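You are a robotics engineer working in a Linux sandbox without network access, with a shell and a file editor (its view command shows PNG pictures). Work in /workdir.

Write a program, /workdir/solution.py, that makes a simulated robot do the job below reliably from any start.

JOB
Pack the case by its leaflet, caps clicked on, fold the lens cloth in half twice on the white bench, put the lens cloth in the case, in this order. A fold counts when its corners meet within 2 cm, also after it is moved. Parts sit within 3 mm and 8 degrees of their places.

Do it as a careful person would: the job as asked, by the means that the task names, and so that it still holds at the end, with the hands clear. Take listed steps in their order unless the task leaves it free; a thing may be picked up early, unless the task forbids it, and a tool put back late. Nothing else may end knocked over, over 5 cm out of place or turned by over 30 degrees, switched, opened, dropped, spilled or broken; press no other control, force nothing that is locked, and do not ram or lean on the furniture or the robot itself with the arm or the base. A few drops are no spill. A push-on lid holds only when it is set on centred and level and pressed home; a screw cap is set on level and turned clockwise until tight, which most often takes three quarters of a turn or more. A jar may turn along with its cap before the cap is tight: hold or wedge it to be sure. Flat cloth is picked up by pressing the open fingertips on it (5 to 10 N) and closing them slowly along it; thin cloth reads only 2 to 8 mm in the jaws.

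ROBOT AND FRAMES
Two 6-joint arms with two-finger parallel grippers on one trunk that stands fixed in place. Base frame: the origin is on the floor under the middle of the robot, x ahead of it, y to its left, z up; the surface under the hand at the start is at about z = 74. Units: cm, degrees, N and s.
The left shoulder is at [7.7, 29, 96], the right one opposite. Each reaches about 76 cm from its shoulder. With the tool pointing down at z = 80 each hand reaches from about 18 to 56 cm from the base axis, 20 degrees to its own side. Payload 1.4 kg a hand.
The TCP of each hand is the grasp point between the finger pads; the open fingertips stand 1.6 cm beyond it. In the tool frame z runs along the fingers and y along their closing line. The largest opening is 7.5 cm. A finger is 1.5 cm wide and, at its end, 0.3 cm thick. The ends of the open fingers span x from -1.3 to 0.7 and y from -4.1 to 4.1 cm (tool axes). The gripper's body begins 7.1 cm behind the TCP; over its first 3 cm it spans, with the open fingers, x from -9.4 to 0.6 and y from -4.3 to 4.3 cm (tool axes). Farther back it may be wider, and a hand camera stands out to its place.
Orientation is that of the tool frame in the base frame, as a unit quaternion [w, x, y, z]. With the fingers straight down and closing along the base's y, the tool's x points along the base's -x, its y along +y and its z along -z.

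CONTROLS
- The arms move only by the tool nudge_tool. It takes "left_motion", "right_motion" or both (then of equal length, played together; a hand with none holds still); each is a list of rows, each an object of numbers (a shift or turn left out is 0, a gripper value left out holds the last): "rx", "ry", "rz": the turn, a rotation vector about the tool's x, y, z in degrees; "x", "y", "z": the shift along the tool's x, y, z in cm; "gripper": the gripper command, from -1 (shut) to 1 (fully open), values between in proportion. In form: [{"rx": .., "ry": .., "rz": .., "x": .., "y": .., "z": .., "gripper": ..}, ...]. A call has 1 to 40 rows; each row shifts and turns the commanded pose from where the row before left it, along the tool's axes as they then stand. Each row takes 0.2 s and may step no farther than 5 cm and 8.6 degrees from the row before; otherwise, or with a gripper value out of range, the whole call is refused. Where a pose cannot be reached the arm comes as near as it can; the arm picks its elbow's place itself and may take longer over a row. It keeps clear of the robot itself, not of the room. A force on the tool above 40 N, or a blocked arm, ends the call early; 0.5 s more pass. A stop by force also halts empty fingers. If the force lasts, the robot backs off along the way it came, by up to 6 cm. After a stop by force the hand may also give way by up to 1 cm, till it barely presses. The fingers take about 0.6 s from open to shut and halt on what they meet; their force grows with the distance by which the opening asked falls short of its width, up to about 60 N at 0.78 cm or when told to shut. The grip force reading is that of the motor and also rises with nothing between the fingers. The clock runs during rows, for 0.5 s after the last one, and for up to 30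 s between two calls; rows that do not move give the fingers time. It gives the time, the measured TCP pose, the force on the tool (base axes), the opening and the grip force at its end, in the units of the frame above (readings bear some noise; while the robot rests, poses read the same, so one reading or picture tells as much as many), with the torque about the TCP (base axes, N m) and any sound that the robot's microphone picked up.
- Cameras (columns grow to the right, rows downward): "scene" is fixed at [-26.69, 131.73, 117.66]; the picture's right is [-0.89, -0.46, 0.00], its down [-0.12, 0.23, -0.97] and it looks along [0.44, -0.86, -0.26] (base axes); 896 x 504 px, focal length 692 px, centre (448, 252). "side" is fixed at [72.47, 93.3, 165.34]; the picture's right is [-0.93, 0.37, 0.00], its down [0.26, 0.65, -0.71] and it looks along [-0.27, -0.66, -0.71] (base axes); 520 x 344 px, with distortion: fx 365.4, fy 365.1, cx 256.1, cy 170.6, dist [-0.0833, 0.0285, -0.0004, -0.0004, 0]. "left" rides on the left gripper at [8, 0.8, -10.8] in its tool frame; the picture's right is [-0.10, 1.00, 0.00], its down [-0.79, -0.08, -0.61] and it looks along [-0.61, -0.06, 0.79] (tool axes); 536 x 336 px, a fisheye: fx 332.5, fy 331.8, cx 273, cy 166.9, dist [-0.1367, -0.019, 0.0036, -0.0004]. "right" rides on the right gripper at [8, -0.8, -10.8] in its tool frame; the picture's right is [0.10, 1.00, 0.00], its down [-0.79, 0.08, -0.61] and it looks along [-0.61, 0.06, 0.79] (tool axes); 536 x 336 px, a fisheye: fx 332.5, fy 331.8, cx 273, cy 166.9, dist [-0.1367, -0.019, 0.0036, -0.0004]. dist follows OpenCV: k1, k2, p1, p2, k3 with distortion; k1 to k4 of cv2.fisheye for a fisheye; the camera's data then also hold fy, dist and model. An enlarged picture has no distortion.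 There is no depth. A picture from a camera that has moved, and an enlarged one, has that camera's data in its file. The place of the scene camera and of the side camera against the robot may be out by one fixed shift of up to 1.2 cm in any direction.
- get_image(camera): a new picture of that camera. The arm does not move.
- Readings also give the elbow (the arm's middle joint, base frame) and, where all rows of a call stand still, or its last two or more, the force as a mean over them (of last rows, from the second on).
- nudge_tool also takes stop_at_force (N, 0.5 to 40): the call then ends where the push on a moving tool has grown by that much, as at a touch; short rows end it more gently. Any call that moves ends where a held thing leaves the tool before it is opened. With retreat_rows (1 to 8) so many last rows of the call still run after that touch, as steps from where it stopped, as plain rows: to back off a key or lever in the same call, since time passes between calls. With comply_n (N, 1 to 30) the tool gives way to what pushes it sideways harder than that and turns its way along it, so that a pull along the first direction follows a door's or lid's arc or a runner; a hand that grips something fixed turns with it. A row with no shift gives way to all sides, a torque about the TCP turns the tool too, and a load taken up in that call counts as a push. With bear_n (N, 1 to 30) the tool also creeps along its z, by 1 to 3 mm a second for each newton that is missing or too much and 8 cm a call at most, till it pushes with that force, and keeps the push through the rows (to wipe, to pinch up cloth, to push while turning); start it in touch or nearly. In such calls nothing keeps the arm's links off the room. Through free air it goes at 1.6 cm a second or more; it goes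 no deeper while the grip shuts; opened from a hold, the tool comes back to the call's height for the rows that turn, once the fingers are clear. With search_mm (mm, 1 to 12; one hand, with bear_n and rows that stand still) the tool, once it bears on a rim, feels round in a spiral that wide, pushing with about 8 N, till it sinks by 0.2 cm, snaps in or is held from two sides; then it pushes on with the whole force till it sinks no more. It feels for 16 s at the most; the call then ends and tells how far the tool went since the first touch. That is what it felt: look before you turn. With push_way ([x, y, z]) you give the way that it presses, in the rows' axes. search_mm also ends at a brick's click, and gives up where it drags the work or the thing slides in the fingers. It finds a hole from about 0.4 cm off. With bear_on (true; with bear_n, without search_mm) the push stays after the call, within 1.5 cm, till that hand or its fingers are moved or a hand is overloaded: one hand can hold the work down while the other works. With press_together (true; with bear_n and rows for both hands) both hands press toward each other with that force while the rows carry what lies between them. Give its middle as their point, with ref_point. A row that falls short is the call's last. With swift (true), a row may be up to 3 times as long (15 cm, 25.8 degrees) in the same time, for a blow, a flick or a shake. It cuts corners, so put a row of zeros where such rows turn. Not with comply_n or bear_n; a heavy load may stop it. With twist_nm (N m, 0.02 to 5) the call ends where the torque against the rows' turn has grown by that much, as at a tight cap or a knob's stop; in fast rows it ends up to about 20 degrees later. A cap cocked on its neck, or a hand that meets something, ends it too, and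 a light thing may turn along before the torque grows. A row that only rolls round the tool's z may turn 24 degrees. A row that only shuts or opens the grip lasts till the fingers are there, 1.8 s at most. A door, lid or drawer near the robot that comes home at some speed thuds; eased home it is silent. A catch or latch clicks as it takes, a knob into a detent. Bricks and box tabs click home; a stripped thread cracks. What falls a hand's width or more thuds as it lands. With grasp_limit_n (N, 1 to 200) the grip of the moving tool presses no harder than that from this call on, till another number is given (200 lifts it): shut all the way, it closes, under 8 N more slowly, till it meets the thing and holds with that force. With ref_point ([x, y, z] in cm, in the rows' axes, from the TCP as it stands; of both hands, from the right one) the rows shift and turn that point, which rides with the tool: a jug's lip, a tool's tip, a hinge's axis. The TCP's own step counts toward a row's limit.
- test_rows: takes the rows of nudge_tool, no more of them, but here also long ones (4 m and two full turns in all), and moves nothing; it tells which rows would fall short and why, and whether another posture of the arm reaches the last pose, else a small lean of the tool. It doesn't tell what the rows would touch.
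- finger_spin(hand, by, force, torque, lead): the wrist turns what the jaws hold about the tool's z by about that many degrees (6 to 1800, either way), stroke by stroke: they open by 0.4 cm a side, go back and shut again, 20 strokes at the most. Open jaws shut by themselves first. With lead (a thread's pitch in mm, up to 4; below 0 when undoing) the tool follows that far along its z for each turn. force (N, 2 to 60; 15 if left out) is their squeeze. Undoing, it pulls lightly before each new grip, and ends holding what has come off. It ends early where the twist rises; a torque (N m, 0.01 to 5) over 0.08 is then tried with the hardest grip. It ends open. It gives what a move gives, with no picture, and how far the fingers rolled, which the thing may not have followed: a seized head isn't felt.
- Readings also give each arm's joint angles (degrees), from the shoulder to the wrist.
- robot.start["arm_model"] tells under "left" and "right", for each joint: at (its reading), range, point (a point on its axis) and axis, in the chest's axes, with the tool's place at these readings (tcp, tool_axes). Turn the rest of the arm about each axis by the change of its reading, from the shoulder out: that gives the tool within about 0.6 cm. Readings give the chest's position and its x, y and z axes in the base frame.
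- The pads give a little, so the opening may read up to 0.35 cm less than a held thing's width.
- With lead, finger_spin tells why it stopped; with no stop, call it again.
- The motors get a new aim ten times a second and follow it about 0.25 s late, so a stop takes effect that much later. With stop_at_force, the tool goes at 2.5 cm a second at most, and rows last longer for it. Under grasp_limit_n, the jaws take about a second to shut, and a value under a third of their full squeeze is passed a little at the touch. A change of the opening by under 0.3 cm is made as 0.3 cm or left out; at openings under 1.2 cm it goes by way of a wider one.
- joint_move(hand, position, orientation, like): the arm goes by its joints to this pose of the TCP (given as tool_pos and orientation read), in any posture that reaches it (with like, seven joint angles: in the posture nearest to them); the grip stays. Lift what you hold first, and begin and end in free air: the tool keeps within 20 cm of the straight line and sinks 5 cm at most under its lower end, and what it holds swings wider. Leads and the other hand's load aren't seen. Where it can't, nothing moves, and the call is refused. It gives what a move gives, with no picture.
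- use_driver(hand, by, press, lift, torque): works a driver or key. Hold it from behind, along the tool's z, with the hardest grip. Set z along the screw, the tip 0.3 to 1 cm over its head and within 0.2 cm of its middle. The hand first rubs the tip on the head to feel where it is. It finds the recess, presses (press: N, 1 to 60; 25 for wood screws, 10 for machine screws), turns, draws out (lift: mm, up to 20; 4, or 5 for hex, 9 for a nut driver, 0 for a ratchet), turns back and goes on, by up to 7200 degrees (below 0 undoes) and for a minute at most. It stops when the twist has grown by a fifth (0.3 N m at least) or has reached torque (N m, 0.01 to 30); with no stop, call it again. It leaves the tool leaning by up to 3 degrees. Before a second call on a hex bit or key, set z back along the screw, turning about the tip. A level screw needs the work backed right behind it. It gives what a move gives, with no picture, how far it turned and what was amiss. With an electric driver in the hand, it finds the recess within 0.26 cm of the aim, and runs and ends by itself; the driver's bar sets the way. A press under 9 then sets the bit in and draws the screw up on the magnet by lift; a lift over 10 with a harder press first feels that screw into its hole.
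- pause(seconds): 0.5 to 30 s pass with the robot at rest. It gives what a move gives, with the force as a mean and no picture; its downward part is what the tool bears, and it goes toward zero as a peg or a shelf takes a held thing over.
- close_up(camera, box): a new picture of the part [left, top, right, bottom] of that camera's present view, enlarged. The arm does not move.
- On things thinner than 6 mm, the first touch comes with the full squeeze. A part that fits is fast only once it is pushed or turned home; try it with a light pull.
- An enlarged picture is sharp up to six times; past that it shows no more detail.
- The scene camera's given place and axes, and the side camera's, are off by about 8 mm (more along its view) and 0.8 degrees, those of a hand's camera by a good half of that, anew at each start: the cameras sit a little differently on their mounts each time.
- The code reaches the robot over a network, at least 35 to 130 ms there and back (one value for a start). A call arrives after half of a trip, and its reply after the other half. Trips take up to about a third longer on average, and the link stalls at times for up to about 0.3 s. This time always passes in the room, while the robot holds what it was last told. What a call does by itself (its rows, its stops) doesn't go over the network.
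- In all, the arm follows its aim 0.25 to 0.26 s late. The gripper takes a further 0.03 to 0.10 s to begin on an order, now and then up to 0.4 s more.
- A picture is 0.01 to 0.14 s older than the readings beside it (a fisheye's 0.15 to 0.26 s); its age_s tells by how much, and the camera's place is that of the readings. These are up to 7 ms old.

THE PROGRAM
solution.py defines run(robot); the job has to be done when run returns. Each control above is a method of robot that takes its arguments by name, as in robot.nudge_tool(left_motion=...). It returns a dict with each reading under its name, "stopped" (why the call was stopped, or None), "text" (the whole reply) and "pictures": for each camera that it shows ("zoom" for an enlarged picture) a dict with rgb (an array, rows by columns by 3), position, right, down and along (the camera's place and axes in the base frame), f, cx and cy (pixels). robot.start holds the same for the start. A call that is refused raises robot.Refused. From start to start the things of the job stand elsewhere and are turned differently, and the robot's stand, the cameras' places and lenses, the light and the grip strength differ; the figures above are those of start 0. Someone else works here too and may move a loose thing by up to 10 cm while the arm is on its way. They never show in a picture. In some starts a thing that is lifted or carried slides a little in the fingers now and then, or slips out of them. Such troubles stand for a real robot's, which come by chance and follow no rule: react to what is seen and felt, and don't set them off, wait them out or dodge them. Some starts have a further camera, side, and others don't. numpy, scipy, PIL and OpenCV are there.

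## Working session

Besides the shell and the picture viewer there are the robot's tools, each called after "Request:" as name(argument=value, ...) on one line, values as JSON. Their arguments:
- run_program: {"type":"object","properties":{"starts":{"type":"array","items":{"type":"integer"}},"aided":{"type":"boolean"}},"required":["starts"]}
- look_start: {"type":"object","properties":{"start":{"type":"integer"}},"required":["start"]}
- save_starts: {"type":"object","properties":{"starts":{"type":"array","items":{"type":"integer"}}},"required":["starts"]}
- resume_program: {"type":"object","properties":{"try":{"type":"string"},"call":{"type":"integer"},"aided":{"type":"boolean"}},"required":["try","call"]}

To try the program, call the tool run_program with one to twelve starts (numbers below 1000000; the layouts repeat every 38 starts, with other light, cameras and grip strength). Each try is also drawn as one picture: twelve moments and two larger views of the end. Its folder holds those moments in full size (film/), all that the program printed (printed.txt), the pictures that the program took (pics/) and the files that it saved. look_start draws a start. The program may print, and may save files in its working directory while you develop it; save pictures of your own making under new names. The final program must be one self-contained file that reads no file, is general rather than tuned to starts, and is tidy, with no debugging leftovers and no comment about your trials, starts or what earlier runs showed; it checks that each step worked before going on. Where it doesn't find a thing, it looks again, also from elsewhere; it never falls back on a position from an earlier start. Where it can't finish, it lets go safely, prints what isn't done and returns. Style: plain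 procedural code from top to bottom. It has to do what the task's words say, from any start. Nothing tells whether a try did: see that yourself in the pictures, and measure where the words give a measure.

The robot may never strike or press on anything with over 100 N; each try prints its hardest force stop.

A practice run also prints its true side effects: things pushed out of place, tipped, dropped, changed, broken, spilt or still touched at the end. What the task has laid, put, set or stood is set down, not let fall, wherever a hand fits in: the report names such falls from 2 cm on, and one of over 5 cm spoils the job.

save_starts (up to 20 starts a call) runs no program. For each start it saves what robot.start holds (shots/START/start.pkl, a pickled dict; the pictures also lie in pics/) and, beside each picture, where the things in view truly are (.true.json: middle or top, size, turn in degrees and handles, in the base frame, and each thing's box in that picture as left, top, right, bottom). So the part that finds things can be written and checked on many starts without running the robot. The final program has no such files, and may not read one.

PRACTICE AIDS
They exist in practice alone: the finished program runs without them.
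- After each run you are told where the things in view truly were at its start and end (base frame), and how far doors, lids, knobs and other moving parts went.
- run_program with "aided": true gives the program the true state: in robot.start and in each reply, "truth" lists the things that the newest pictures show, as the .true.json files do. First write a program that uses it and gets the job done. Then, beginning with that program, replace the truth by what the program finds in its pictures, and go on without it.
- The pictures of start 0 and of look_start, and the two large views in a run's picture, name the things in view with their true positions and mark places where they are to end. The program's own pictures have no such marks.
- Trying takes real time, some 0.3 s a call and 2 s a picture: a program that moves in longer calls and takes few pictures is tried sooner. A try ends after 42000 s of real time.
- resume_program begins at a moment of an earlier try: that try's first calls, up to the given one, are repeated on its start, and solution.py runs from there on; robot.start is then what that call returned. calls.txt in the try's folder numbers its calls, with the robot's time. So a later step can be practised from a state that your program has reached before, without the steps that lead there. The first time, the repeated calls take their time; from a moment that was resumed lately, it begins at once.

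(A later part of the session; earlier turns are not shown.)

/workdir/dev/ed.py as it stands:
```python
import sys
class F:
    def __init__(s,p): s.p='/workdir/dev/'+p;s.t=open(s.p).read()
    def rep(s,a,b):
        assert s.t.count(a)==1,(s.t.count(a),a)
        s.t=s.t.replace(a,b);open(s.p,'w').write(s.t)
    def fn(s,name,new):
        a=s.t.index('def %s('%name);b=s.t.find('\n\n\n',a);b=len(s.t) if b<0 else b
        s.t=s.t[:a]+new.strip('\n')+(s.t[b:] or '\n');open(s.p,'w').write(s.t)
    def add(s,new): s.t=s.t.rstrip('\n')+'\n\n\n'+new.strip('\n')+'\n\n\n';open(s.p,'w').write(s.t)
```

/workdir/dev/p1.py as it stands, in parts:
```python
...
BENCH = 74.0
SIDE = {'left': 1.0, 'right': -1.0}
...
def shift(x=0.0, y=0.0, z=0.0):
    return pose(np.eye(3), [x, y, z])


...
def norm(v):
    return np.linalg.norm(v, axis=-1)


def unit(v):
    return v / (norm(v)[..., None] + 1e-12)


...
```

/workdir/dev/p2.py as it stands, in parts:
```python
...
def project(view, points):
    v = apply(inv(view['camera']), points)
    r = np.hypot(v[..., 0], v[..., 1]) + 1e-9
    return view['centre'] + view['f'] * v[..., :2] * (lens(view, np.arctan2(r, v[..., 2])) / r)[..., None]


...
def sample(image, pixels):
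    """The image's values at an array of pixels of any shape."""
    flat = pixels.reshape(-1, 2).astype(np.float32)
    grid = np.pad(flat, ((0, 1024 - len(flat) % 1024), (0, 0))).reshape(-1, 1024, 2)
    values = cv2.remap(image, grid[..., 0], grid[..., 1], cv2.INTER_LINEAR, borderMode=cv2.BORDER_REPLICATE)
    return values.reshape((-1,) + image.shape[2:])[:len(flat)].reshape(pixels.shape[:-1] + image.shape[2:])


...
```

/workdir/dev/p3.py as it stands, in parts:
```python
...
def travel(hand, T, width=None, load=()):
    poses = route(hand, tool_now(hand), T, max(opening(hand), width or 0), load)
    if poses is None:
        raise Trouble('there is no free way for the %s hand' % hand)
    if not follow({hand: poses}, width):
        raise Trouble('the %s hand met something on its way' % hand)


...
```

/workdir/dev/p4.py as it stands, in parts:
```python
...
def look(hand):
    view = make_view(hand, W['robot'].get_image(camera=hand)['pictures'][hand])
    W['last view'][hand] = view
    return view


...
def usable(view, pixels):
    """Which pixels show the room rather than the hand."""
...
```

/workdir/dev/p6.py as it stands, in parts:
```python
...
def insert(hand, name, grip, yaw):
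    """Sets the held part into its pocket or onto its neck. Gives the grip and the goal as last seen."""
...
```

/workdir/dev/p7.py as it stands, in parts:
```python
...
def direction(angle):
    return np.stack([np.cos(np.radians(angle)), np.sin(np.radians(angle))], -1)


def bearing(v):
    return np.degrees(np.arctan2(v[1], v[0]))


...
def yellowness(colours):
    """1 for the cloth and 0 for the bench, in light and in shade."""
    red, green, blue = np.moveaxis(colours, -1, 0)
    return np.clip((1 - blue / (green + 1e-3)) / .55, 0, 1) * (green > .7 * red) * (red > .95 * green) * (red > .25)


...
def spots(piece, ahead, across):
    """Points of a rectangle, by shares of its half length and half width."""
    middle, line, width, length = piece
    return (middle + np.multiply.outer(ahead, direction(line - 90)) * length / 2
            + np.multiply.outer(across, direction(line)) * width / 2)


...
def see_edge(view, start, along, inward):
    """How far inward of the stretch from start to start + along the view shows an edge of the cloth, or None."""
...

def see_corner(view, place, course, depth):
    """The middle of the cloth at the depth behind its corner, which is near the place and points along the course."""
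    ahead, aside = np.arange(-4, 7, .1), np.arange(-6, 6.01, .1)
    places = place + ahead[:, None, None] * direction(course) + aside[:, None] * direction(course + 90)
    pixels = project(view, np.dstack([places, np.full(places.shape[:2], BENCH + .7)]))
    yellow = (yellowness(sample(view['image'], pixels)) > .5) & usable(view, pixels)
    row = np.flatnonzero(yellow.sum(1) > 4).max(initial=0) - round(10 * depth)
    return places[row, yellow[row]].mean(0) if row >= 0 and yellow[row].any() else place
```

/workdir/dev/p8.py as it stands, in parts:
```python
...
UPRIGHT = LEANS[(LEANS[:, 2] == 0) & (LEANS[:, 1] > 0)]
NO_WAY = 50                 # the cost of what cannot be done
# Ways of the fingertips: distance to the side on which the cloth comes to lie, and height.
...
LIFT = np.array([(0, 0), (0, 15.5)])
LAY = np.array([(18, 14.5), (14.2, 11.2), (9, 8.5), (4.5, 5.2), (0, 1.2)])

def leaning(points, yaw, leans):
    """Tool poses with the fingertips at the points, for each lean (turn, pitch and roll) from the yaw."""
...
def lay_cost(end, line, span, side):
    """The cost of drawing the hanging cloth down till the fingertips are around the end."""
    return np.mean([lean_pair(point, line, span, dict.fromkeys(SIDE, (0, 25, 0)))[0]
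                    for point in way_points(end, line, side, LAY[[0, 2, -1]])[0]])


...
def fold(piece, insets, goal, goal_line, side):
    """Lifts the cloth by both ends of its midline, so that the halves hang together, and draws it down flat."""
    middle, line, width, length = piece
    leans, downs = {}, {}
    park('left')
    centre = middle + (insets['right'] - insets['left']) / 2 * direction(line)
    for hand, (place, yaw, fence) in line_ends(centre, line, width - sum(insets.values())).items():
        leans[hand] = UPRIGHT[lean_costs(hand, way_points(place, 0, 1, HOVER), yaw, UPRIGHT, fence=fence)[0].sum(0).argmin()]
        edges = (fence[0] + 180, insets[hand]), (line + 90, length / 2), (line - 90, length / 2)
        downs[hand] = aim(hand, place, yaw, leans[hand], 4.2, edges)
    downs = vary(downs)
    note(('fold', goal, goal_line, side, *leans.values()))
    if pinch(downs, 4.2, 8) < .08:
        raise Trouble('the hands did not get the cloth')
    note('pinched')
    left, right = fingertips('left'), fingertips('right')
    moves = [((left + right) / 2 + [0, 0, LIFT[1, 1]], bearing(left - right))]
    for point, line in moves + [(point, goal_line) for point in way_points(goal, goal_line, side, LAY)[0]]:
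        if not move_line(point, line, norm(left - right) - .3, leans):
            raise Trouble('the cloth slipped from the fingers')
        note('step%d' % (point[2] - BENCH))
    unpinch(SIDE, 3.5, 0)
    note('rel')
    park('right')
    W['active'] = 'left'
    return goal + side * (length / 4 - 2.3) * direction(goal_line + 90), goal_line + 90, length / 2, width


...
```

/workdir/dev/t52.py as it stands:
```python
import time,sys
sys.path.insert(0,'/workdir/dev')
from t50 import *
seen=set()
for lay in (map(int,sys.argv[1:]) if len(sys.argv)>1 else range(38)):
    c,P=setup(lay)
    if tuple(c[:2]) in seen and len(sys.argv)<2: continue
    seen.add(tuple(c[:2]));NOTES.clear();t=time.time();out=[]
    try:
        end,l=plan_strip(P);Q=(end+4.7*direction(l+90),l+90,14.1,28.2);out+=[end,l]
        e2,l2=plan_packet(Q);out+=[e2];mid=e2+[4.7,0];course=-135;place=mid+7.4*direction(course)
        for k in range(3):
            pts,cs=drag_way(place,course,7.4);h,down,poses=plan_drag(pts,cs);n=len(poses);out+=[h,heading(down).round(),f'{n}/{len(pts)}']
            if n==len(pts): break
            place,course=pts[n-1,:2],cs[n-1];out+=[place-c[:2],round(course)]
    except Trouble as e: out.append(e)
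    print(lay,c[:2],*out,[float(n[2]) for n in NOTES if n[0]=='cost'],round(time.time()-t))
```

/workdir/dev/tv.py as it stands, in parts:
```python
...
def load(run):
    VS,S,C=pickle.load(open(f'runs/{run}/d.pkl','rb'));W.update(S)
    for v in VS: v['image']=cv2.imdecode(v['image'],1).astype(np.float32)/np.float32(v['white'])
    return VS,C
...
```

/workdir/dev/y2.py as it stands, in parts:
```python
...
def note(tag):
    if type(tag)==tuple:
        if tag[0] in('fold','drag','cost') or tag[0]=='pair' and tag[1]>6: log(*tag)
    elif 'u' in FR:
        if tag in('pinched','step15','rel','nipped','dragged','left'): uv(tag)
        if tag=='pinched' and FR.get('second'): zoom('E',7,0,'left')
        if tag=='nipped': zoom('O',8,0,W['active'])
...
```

View /workdir/v/a.png

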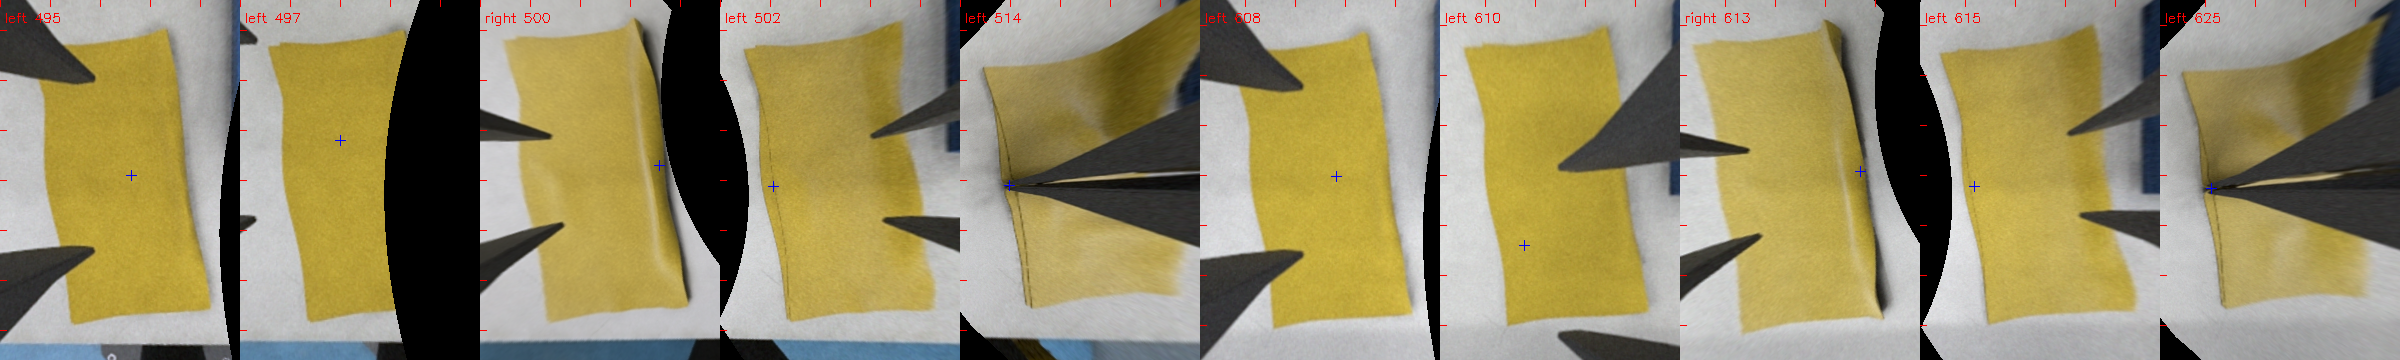

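```bash
cd /workdir; python3 - <<'EOF'
import sys;sys.path.insert(0,'dev')
from tv import *
VS,C=load('044_start7')
for i in range(len(C)-12,len(C)):
    c=C[i]
    if c: print(i,c['left_width'],c['right_width'],c['stopped'],c['left_tool_pos'],c['right_tool_pos'],c['left_wrist_force'],c['right_wrist_force'])
EOF
grep -n "PLAN cleaner " -A32 runs/044_start4/log.txt | cut -c1-150 | head -60; grep -n "PLAN cleaner " -A28 runs/044_start11/log.txt | cut -c1-150;  grep -n "PLAN cleaner cap" -A38 runs/044_start11/log.txt | cut -c1-150
```

```text
497 4.18 4.18 None [46.1, 10.73, 82.99] [49.95, -1.55, 83.92] [7.6, -2.3, -1.8] [-8.3, -3.9, -1.3]
499 4.18 4.18 None [46.14, 10.83, 82.97] [49.48, -1.06, 77.22] [3.8, -1.9, -1.1] [-6.8, -3.2, 2.6]
500 4.18 4.18 None [46.14, 10.82, 82.97] [49.42, -1.02, 77.19] [3.5, -1.3, -0.7] [-1.3, -1.9, 0.9]
501 4.18 4.18 None [46.14, 10.82, 82.97] [49.73, -0.75, 76.37] [2.9, -1.4, -0.4] [0.8, 0.1, 1.1]
502 4.18 4.16 None [46.14, 10.82, 82.97] [49.72, -0.97, 76.14] [3.6, -1.3, -1.6] [6.8, 4.3, 8.9]
503 4.18 4.16 None [46.11, 10.91, 77.01] [49.67, -0.94, 76.11] [-3.6, 0.1, 3.1] [4.4, 1.5, 8.0]
504 4.18 4.16 None [46.24, 10.87, 75.98] [49.67, -0.94, 76.11] [1.1, 0.1, 0.8] [3.3, 2.4, 9.2]
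505 4.18 4.16 None [45.96, 11.08, 75.43] [49.67, -0.94, 76.11] [0.2, -0.8, 6.7] [3.5, 2.1, 8.9]
506 0.0 0.19 None [45.87, 11.1, 75.36] [49.28, -1.04, 76.04] [-0.4, 0.1, 8.2] [-0.8, -0.8, 8.7]
507 0.0 0.17 None [45.87, 11.1, 75.36] [49.43, -0.96, 76.52] [-0.9, 0.4, 9.9] [-3.0, -1.6, 0.6]
508 0.0 0.17 None [45.93, 10.97, 75.47] [49.43, -0.96, 76.52] [-4.6, 1.5, 0.5] [-3.1, -2.1, 0.9]
115:238 254.1 PLAN cleaner right pitch 20.0 z 6.1 50.0 20.0 
116-   fit v79 cleaner 0.84 568 [-0.08  0.08  0.03 -0.    0.    0.  ] pick
117-   settle True 0 [-0.1  -0.04 -0.23 -0.27  0.13 -0.05]
118-   fit v81 cleaner 0.84 581 [-0.08  0.06  0.06 -0.    0.   -0.  ] pick
119-   settle True 0 [ 0.1   0.01  0.04 -0.07 -0.59  0.21]
120-   fit v83 cleaner 0.83 493 [ 0.21 -0.03  0.03 -0.25  1.16  0.  ] pick
121-   fit v85 cleaner 0.35 208 [ 0.01  0.    0.01 -0.01  0.25 -0.  ] see_held
122-   fit v85 cleaner 0.40 226 [-0.28 -0.05  0.91  0.02 -6.29  0.  ] see_held
123-Traceback (most recent call last):
124-  File "solution.py", line 1764, in run
125-    else: pack(name)
126-          ~~~~^^^^^^
127-  File "solution.py", line 1198, in pack
128-    grip, goal = insert(hand, name, grip, end_yaw)
129-                 ~~~~~~^^^^^^^^^^^^^^^^^^^^^^^^^^^
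130-  File "solution.py", line 1140, in insert
131-    grip, goal = see_held(hand, name, grip, goal_of)
132-                 ~~~~~~~~^^^^^^^^^^^^^^^^^^^^^^^^^^^
133-  File "solution.py", line 1690, in see_held
134-    g,goal=_see_held(hand,name,grip,goal_from);P=tool_now(hand)@g;log('   held-goal',P[:3,3]-goal[:3,3],'tilt',np.degrees(P[:2,2]),np.degrees(goal
135-           ~~~~~~~~~^^^^^^^^^^^^^^^^^^^^^^^^^^
136-  File "solution.py", line 1107, in see_held
137-    raise Trouble('the %s is not seen in the fingers' % name)
138-<run_path>.Trouble: the cleaner is not seen in the fingers
139-
71:148 179.4 PLAN cleaner right pitch 20.0 z 6.1 30.0 10.0 
72-   fit v63 cleaner 0.85 592 [-0.09 -0.2   0.06  0.    0.    0.  ] pick
73-   settle True 0 [-0.11 -0.11 -0.16 -0.04  0.43  0.31]
74-   fit v65 cleaner 0.86 601 [-0.03 -0.01  0.09  0.    0.   -0.  ] pick
75-   settle True 3 [-0.06  0.05 -0.01 -0.32  0.43  1.23]
76-   fit v67 cleaner 0.85 506 [ 0.13  0.07 -0.22  0.25  1.78  0.  ] pick
77-   fit v69 cleaner 0.87 470 [-0.04 -0.01 -0.01 -0.03 -0.22 -0.  ] see_held
78-   fit v69 case 0.83 204 [ 0.09  0.23  0.13  0.23 -0.21  0.04] see_held
79-   held-goal [-0.45 -0.35  1.71] tilt [ 0.37 -0.03] [-0.21 -0.23] insert
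80-   rise 1.71 w 3.29 15.6
81-   settle True 2 [ 0.    0.05  0.2  -1.04  0.47  2.03]
82-   fit v71 cleaner 0.81 436 [ 0.   -0.    0.   -0.05  0.23 -0.  ] see_held
83-   fit v71 case 0.79 202 [ 0.09  0.17  0.15  0.17 -0.22  0.03] see_held
84-   held-goal [0.   0.   1.57] tilt [-0.26 -0.94] [-0.22 -0.17] insert
85-   rise 1.57 w 3.29 15.5
86-   settle True 0 [-0.   -0.    0.07 -0.95  0.24  2.03]
87-   rise 0.02 w 3.29 16.0
88-174 206.2 PLAN swab tube right pitch 28.0 z 6.3 0.0 10.0 
89-   fit v75 swab tube 0.88 385 [-0.17  0.07 -0.1   0.   -0.    0.  ] pick
90-   settle True 0 [-0.09  0.02 -0.27  0.34  0.98  0.  ]
91-   fit v77 swab tube 0.86 376 [ 0.07  0.16 -0.02  0.   -0.   -0.  ] pick
92-   settle True 1 [ 0.02  0.02 -0.06  0.09  0.73  0.06]
93-   fit v79 swab tube 0.92 324 [-0.21 -0.1   0.19 -1.95 -0.42 -0.  ] pick
94-   fit v81 swab tube 0.94 310 [ 0.    0.01  0.01 -0.11  0.26 -0.  ] see_held
95-   fit v81 case 0.77 105 [ 0.04  0.08  0.06  0.32 -0.22 -0.27] see_held
96-   held-goal [-0.1  0.1  2.5] tilt [-0.16  0.29] [-0.22 -0.32] insert
97-   rise 2.5 w 2.51 14.0
98-   settle True 0 [ 0.1  -0.1  -0.46  0.29  0.16  0.11]
99-   settle True 3 [ 0.   -0.07 -0.15  1.07  0.94 -2.4 ]
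--
172:289 306.6 PLAN cleaner cap right pitch 20.0 z 3.1 40.0 10.0 
173-   fit v123 cleaner cap 0.95 231 [-0.18  0.01 -0.01  0.   -0.   -0.  ] pick
174-   settle True 0 [ 0.05 -0.17 -0.1  -0.25  0.02  0.12]
175-   fit v125 cleaner cap 0.90 251 [ 0.02 -0.11  0.07  0.   -0.   -0.  ] pick
176-   settle True 0 [ 0.   -0.02  0.04 -0.08 -0.05 -0.08]
177-   fit v127 cleaner cap 1.00 205 [ 0.24  0.08 -0.09  1.14 -3.33  0.  ] pick
178-   fit v129 cleaner cap 0.62 114 [-0.   -0.03  0.01  0.04 -0.17 -0.  ] see_held
179-   fit v129 cleaner cap 0.79 146 [  0.07   0.05   0.39  -0.22 -13.27  -0.01] see_held
180-   fit v129 case 0.49 98 [-0.52 -0.23 -0.27  0.38  0.12 -0.2 ] see_held
181-   fit v129 cleaner 0.72 259 [-0.02 -0.01  0.01 -0.01  0.67  0.  ] see_held
182-   held-goal [-1.06  0.    2.01] tilt [-8.92 -1.05] [ 0.79 -0.38] insert
183-   rise 2.01 w 2.82 14.7
184-   settle False 3 [ 0.36  0.11  0.91 -2.19  9.91  0.09]
185-   settle False 8 [ 0.05  0.02  0.02 -2.22 10.37 -0.15]
186-   fit v131 cleaner cap 0.60 113 [-0.07 -0.01 -0.04 -0.02 -1.03 -0.  ] see_held
187-   fit v131 cleaner cap 0.82 122 [ -0.29   0.01   1.    -0.05 -11.16   0.  ] see_held
188-   fit v131 case 0.73 135 [ 0.02 -0.23  0.25  0.24 -0.21 -0.03] see_held
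189-   fit v131 cleaner 0.56 190 [ 0.    0.01  0.   -0.09  0.36  0.  ] see_held
190-   held-goal [-0.99 -0.16  1.81] tilt [-20.86  -4.04] [ 0.15 -0.15] insert
191-   rise 1.81 w 2.79 13.4
192-   settle False 3 [ 0.96  0.24  1.04 -4.48 21.34 -0.2 ]
193-   ! 322 None heard: snap
194-   settle False 8 [ 0.41  0.09 -0.53 -4.94 22.4   3.87]
195-   fit v133 cleaner cap 0.73 78 [ 0.07  0.    0.03 -0.02  1.11 -0.  ] see_held
196-   fit v133 cleaner cap 0.71 73 [ 0.07 -0.01 -0.09  0.01  4.19 -0.  ] see_held
197-   fit v133 case 0.70 111 [-0.35 -0.33  0.06 -0.11  0.03  0.06] see_held
198-   fit v133 cleaner 0.44 136 [ 0.02 -0.01  0.   -0.35  0.38  0.  ] see_held
199-   held-goal [-5.09 -0.89 -1.14] tilt [-8.39 -2.49] [0.03 0.11] click_on
200-   fit v135 cleaner cap 0.74 75 [ 0.06  0.01  0.03 -0.02  0.95 -0.  ] see_held
172:289 306.6 PLAN cleaner cap right pitch 20.0 z 3.1 40.0 10.0 
173-   fit v123 cleaner cap 0.95 231 [-0.18  0.01 -0.01  0.   -0.   -0.  ] pick
174-   settle True 0 [ 0.05 -0.17 -0.1  -0.25  0.02  0.12]
175-   fit v125 cleaner cap 0.90 251 [ 0.02 -0.11  0.07  0.   -0.   -0.  ] pick
176-   settle True 0 [ 0.   -0.02  0.04 -0.08 -0.05 -0.08]
177-   fit v127 cleaner cap 1.00 205 [ 0.24  0.08 -0.09  1.14 -3.33  0.  ] pick
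178-   fit v129 cleaner cap 0.62 114 [-0.   -0.03  0.01  0.04 -0.17 -0.  ] see_held
179-   fit v129 cleaner cap 0.79 146 [  0.07   0.05   0.39  -0.22 -13.27  -0.01] see_held
180-   fit v129 case 0.49 98 [-0.52 -0.23 -0.27  0.38  0.12 -0.2 ] see_held
181-   fit v129 cleaner 0.72 259 [-0.02 -0.01  0.01 -0.01  0.67  0.  ] see_held
182-   held-goal [-1.06  0.    2.01] tilt [-8.92 -1.05] [ 0.79 -0.38] insert
183-   rise 2.01 w 2.82 14.7
184-   settle False 3 [ 0.36  0.11  0.91 -2.19  9.91  0.09]
185-   settle False 8 [ 0.05  0.02  0.02 -2.22 10.37 -0.15]
186-   fit v131 cleaner cap 0.60 113 [-0.07 -0.01 -0.04 -0.02 -1.03 -0.  ] see_held
187-   fit v131 cleaner cap 0.82 122 [ -0.29   0.01   1.    -0.05 -11.16   0.  ] see_held
188-   fit v131 case 0.73 135 [ 0.02 -0.23  0.25  0.24 -0.21 -0.03] see_held
189-   fit v131 cleaner 0.56 190 [ 0.    0.01  0.   -0.09  0.36  0.  ] see_held
190-   held-goal [-0.99 -0.16  1.81] tilt [-20.86  -4.04] [ 0.15 -0.15] insert
191-   rise 1.81 w 2.79 13.4
192-   settle False 3 [ 0.96  0.24  1.04 -4.48 21.34 -0.2 ]
193-   ! 322 None heard: snap
194-   settle False 8 [ 0.41  0.09 -0.53 -4.94 22.4   3.87]
195-   fit v133 cleaner cap 0.73 78 [ 0.07  0.    0.03 -0.02  1.11 -0.  ] see_held
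196-   fit v133 cleaner cap 0.71 73 [ 0.07 -0.01 -0.09  0.01  4.19 -0.  ] see_held
197-   fit v133 case 0.70 111 [-0.35 -0.33  0.06 -0.11  0.03  0.06] see_held
198-   fit v133 cleaner 0.44 136 [ 0.02 -0.01  0.   -0.35  0.38  0.  ] see_held
199-   held-goal [-5.09 -0.89 -1.14] tilt [-8.39 -2.49] [0.03 0.11] click_on
200-   fit v135 cleaner cap 0.74 75 [ 0.06  0.01  0.03 -0.02  0.95 -0.  ] see_held
201-   fit v135 cleaner cap 0.71 70 [ 0.12 -0.02 -0.04  0.04  2.65 -0.  ] see_held
202-   fit v135 case 0.75 122 [-0.07 -0.29  0.39 -0.01 -0.39  0.01] see_held
203-   fit v135 cleaner 0.43 128 [ 0.   -0.   -0.    0.62  0.53 -0.  ] see_held
204-   held-goal [-4.86 -0.79 -1.15] tilt [-9.77 -2.92] [-0.39  0.01] click_on
205-PACKED call 340
206-Traceback (most recent call last):
207-  File "solution.py", line 1768, in run
208-    o,views=see_cloth('left',P);P=rectangle(o)
209-            ~~~~~~~~~^^^^^^^^^^
210-  File "solution.py", line 1279, in see_cloth
```

```bash
cd /workdir/dev; python3 - <<'EOF'
from ed import F
f=F('p8.py')
f.rep("LAY = np.array([(18, 14.5), (14.2, 11.2), (9, 8.5), (4.5, 5.2), (0, 1.2)])","LAY = np.array([(20, 14.5), (19, 12.2), (14, 10.3), (9, 7), (5, 3.5), (0, 1.2)])")
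f.rep("LAY[[0, 2, -1]]","LAY[[0, 3, -1]]")
f.fn('aim','''
def aim(hand, place, yaw, lean, outward, inset, corners, bias):
    """Looks down on a place at the cloth's side and gives the pose for a pinch there, midway between two corners.

    outward is the bearing of that side, and each corner is given by its place and the bearing in which it points.
    """
    down = leaning(np.r_[place, BENCH], yaw, lean)[0]
    travel(hand, shift(z=7) @ down, 4.2)
    view, out, along = look(hand), direction(outward), direction(outward + 90)
    first, second = (see_corner(view, *corner, 0) for corner in corners)
    edge = see_edge(view, place + inset * out - 2.5 * along, 5 * along, -out)
    across = unit(second - first)
    offset = np.linalg.solve([across, -out], [across @ ((first + second) / 2 - place) + bias, edge or 0])
    note(('aim', hand, first, second, offset @ np.c_[across, -out]))
    return shift(*offset) @ down
''')
f.rep('''        edges = (fence[0] + 180, insets[hand]), (line + 90, length / 2), (line - 90, length / 2)
        downs[hand] = aim(hand, place, yaw, leans[hand], 4.2, edges)
''','''        end = SIDE[hand] if width > 20 else 1
        corners = [(spots(piece, k, end), line + end * 90 - 90 + k * end * -45) for k in (side, -side)]
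        downs[hand] = aim(hand, place, yaw, leans[hand], fence[0] + 180, insets[hand], corners, BIAS[width > 20][hand])
''')
f.rep("NO_WAY = 50 ","BIAS = {True: dict(left=.15, right=.15), False: dict(left=.3, right=.3)}\nNO_WAY = 50 ")
g=F('p7.py')
g.fn('see_corner','''
def see_corner(view, place, course, depth):
    """The middle of the cloth at the depth behind its corner, which is near the place and points along the course."""
    ahead, aside = np.arange(-4, 4 + depth, .05), np.arange(-3 - depth, 3.01 + depth, .05)
    places = place + ahead[:, None, None] * direction(course) + aside[:, None] * direction(course + 90)
    pixels = project(view, np.dstack([places, np.full(places.shape[:2], BENCH + .15 + depth / 5)]))
    yellow = (yellowness(sample(view['image'], pixels)) > .5) & usable(view, pixels)
    row = np.flatnonzero(yellow.sum(1) > 8).max(initial=0) - round(20 * depth)
    return places[row, yellow[row]].mean(0) if row >= 0 and yellow[row].any() else place
''')
EOF
python3 - <<'EOF'
import sys;sys.path.insert(0,'/workdir/dev')
from tv import *
# corner bearings check
piece=(np.zeros(2),90,28,28)
for end in (1,-1):
    for k in (1,-1): print(spots(piece,k,end),90+end*90-90+k*end*-45)
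VS,C=load('044_start9')
P=(np.array([45.32,8.26]),98.4,14.15,28.34)
for v in VS:
    if v['n'] in(495,497,500,502):
        a,b=[see_corner(v,spots(P,k,1),98.4-45*k,0) for k in(1,-1)];print(v['n'],a,b,(a+b)/2,bearing(a-b),norm(a-b))
EOF
python3 t52.py 10 29 24 6 2 1
```

```text
[14. 14.] 45
[-14.  14.] 135
[ 14. -14.] -45
[-14. -14.] -135
495 [54.21 15.76] [30.75 12.74] [42.48 14.25] 7.329697566649352 23.659545497125382
497 [58.26 17.05] [30.98 13.06] [44.62 15.06] 8.326503984316192 27.562205216683584
500 [58.79 17.4 ] [31.   13.08] [44.9  15.24] 8.832099576720493 28.128667872700674
502 [58.02 17.41] [31.06 13.  ] [44.54 15.21] 9.28987212935722 27.317989898259377
10 [63.0, -9.5] [50.7 13.1] 0 [40. 18.] right [45. 25.] 32/65 [-21.3 -31.5] -95 right [-95.  15.] 35/35 [2.3, 2.3, 0.4, -1.6] 3
29 [48.0, -9.5] [43.4 25.4] 20 [25. 18.] left [-135.   35.] 25/65 [-20.2 -17.8] -95 right [-95.  15.] 42/42 [4.6, 2.0, 0.4, -2.0] 3
24 [53.0, -9.5] [44.7 15.1] 0 [30. 18.] right [45. 15.] 28/65 [-20.7 -23.7] -95 right [-95.  15.] 39/39 [2.6, 2.0, 0.0, -2.0] 3
6 [63.0, -14.5] [50.7  7.1] 0 [40. 12.] right [45. 25.] 25/64 [-20.4 -19.5] -95 right [-95.  15.] 41/41 [1.4, 2.1, 0.3, -1.8] 3
2 [48.0, -14.5] [40.2 17.7] 30 [25. 12.] left [-135.   35.] 21/64 [-19.7 -11.5] -95 right [-95.  15.] 45/45 [1.8, 1.9, 0.3, -1.9] 3
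1 [58.0, -9.5] [46.6 13.2] 10 [35. 18.] right [45. 25.] 28/65 [-20.7 -23.7] -95 right [-95.  15.] 39/39 [1.7, 2.2, 0.1, -1.9] 3
```

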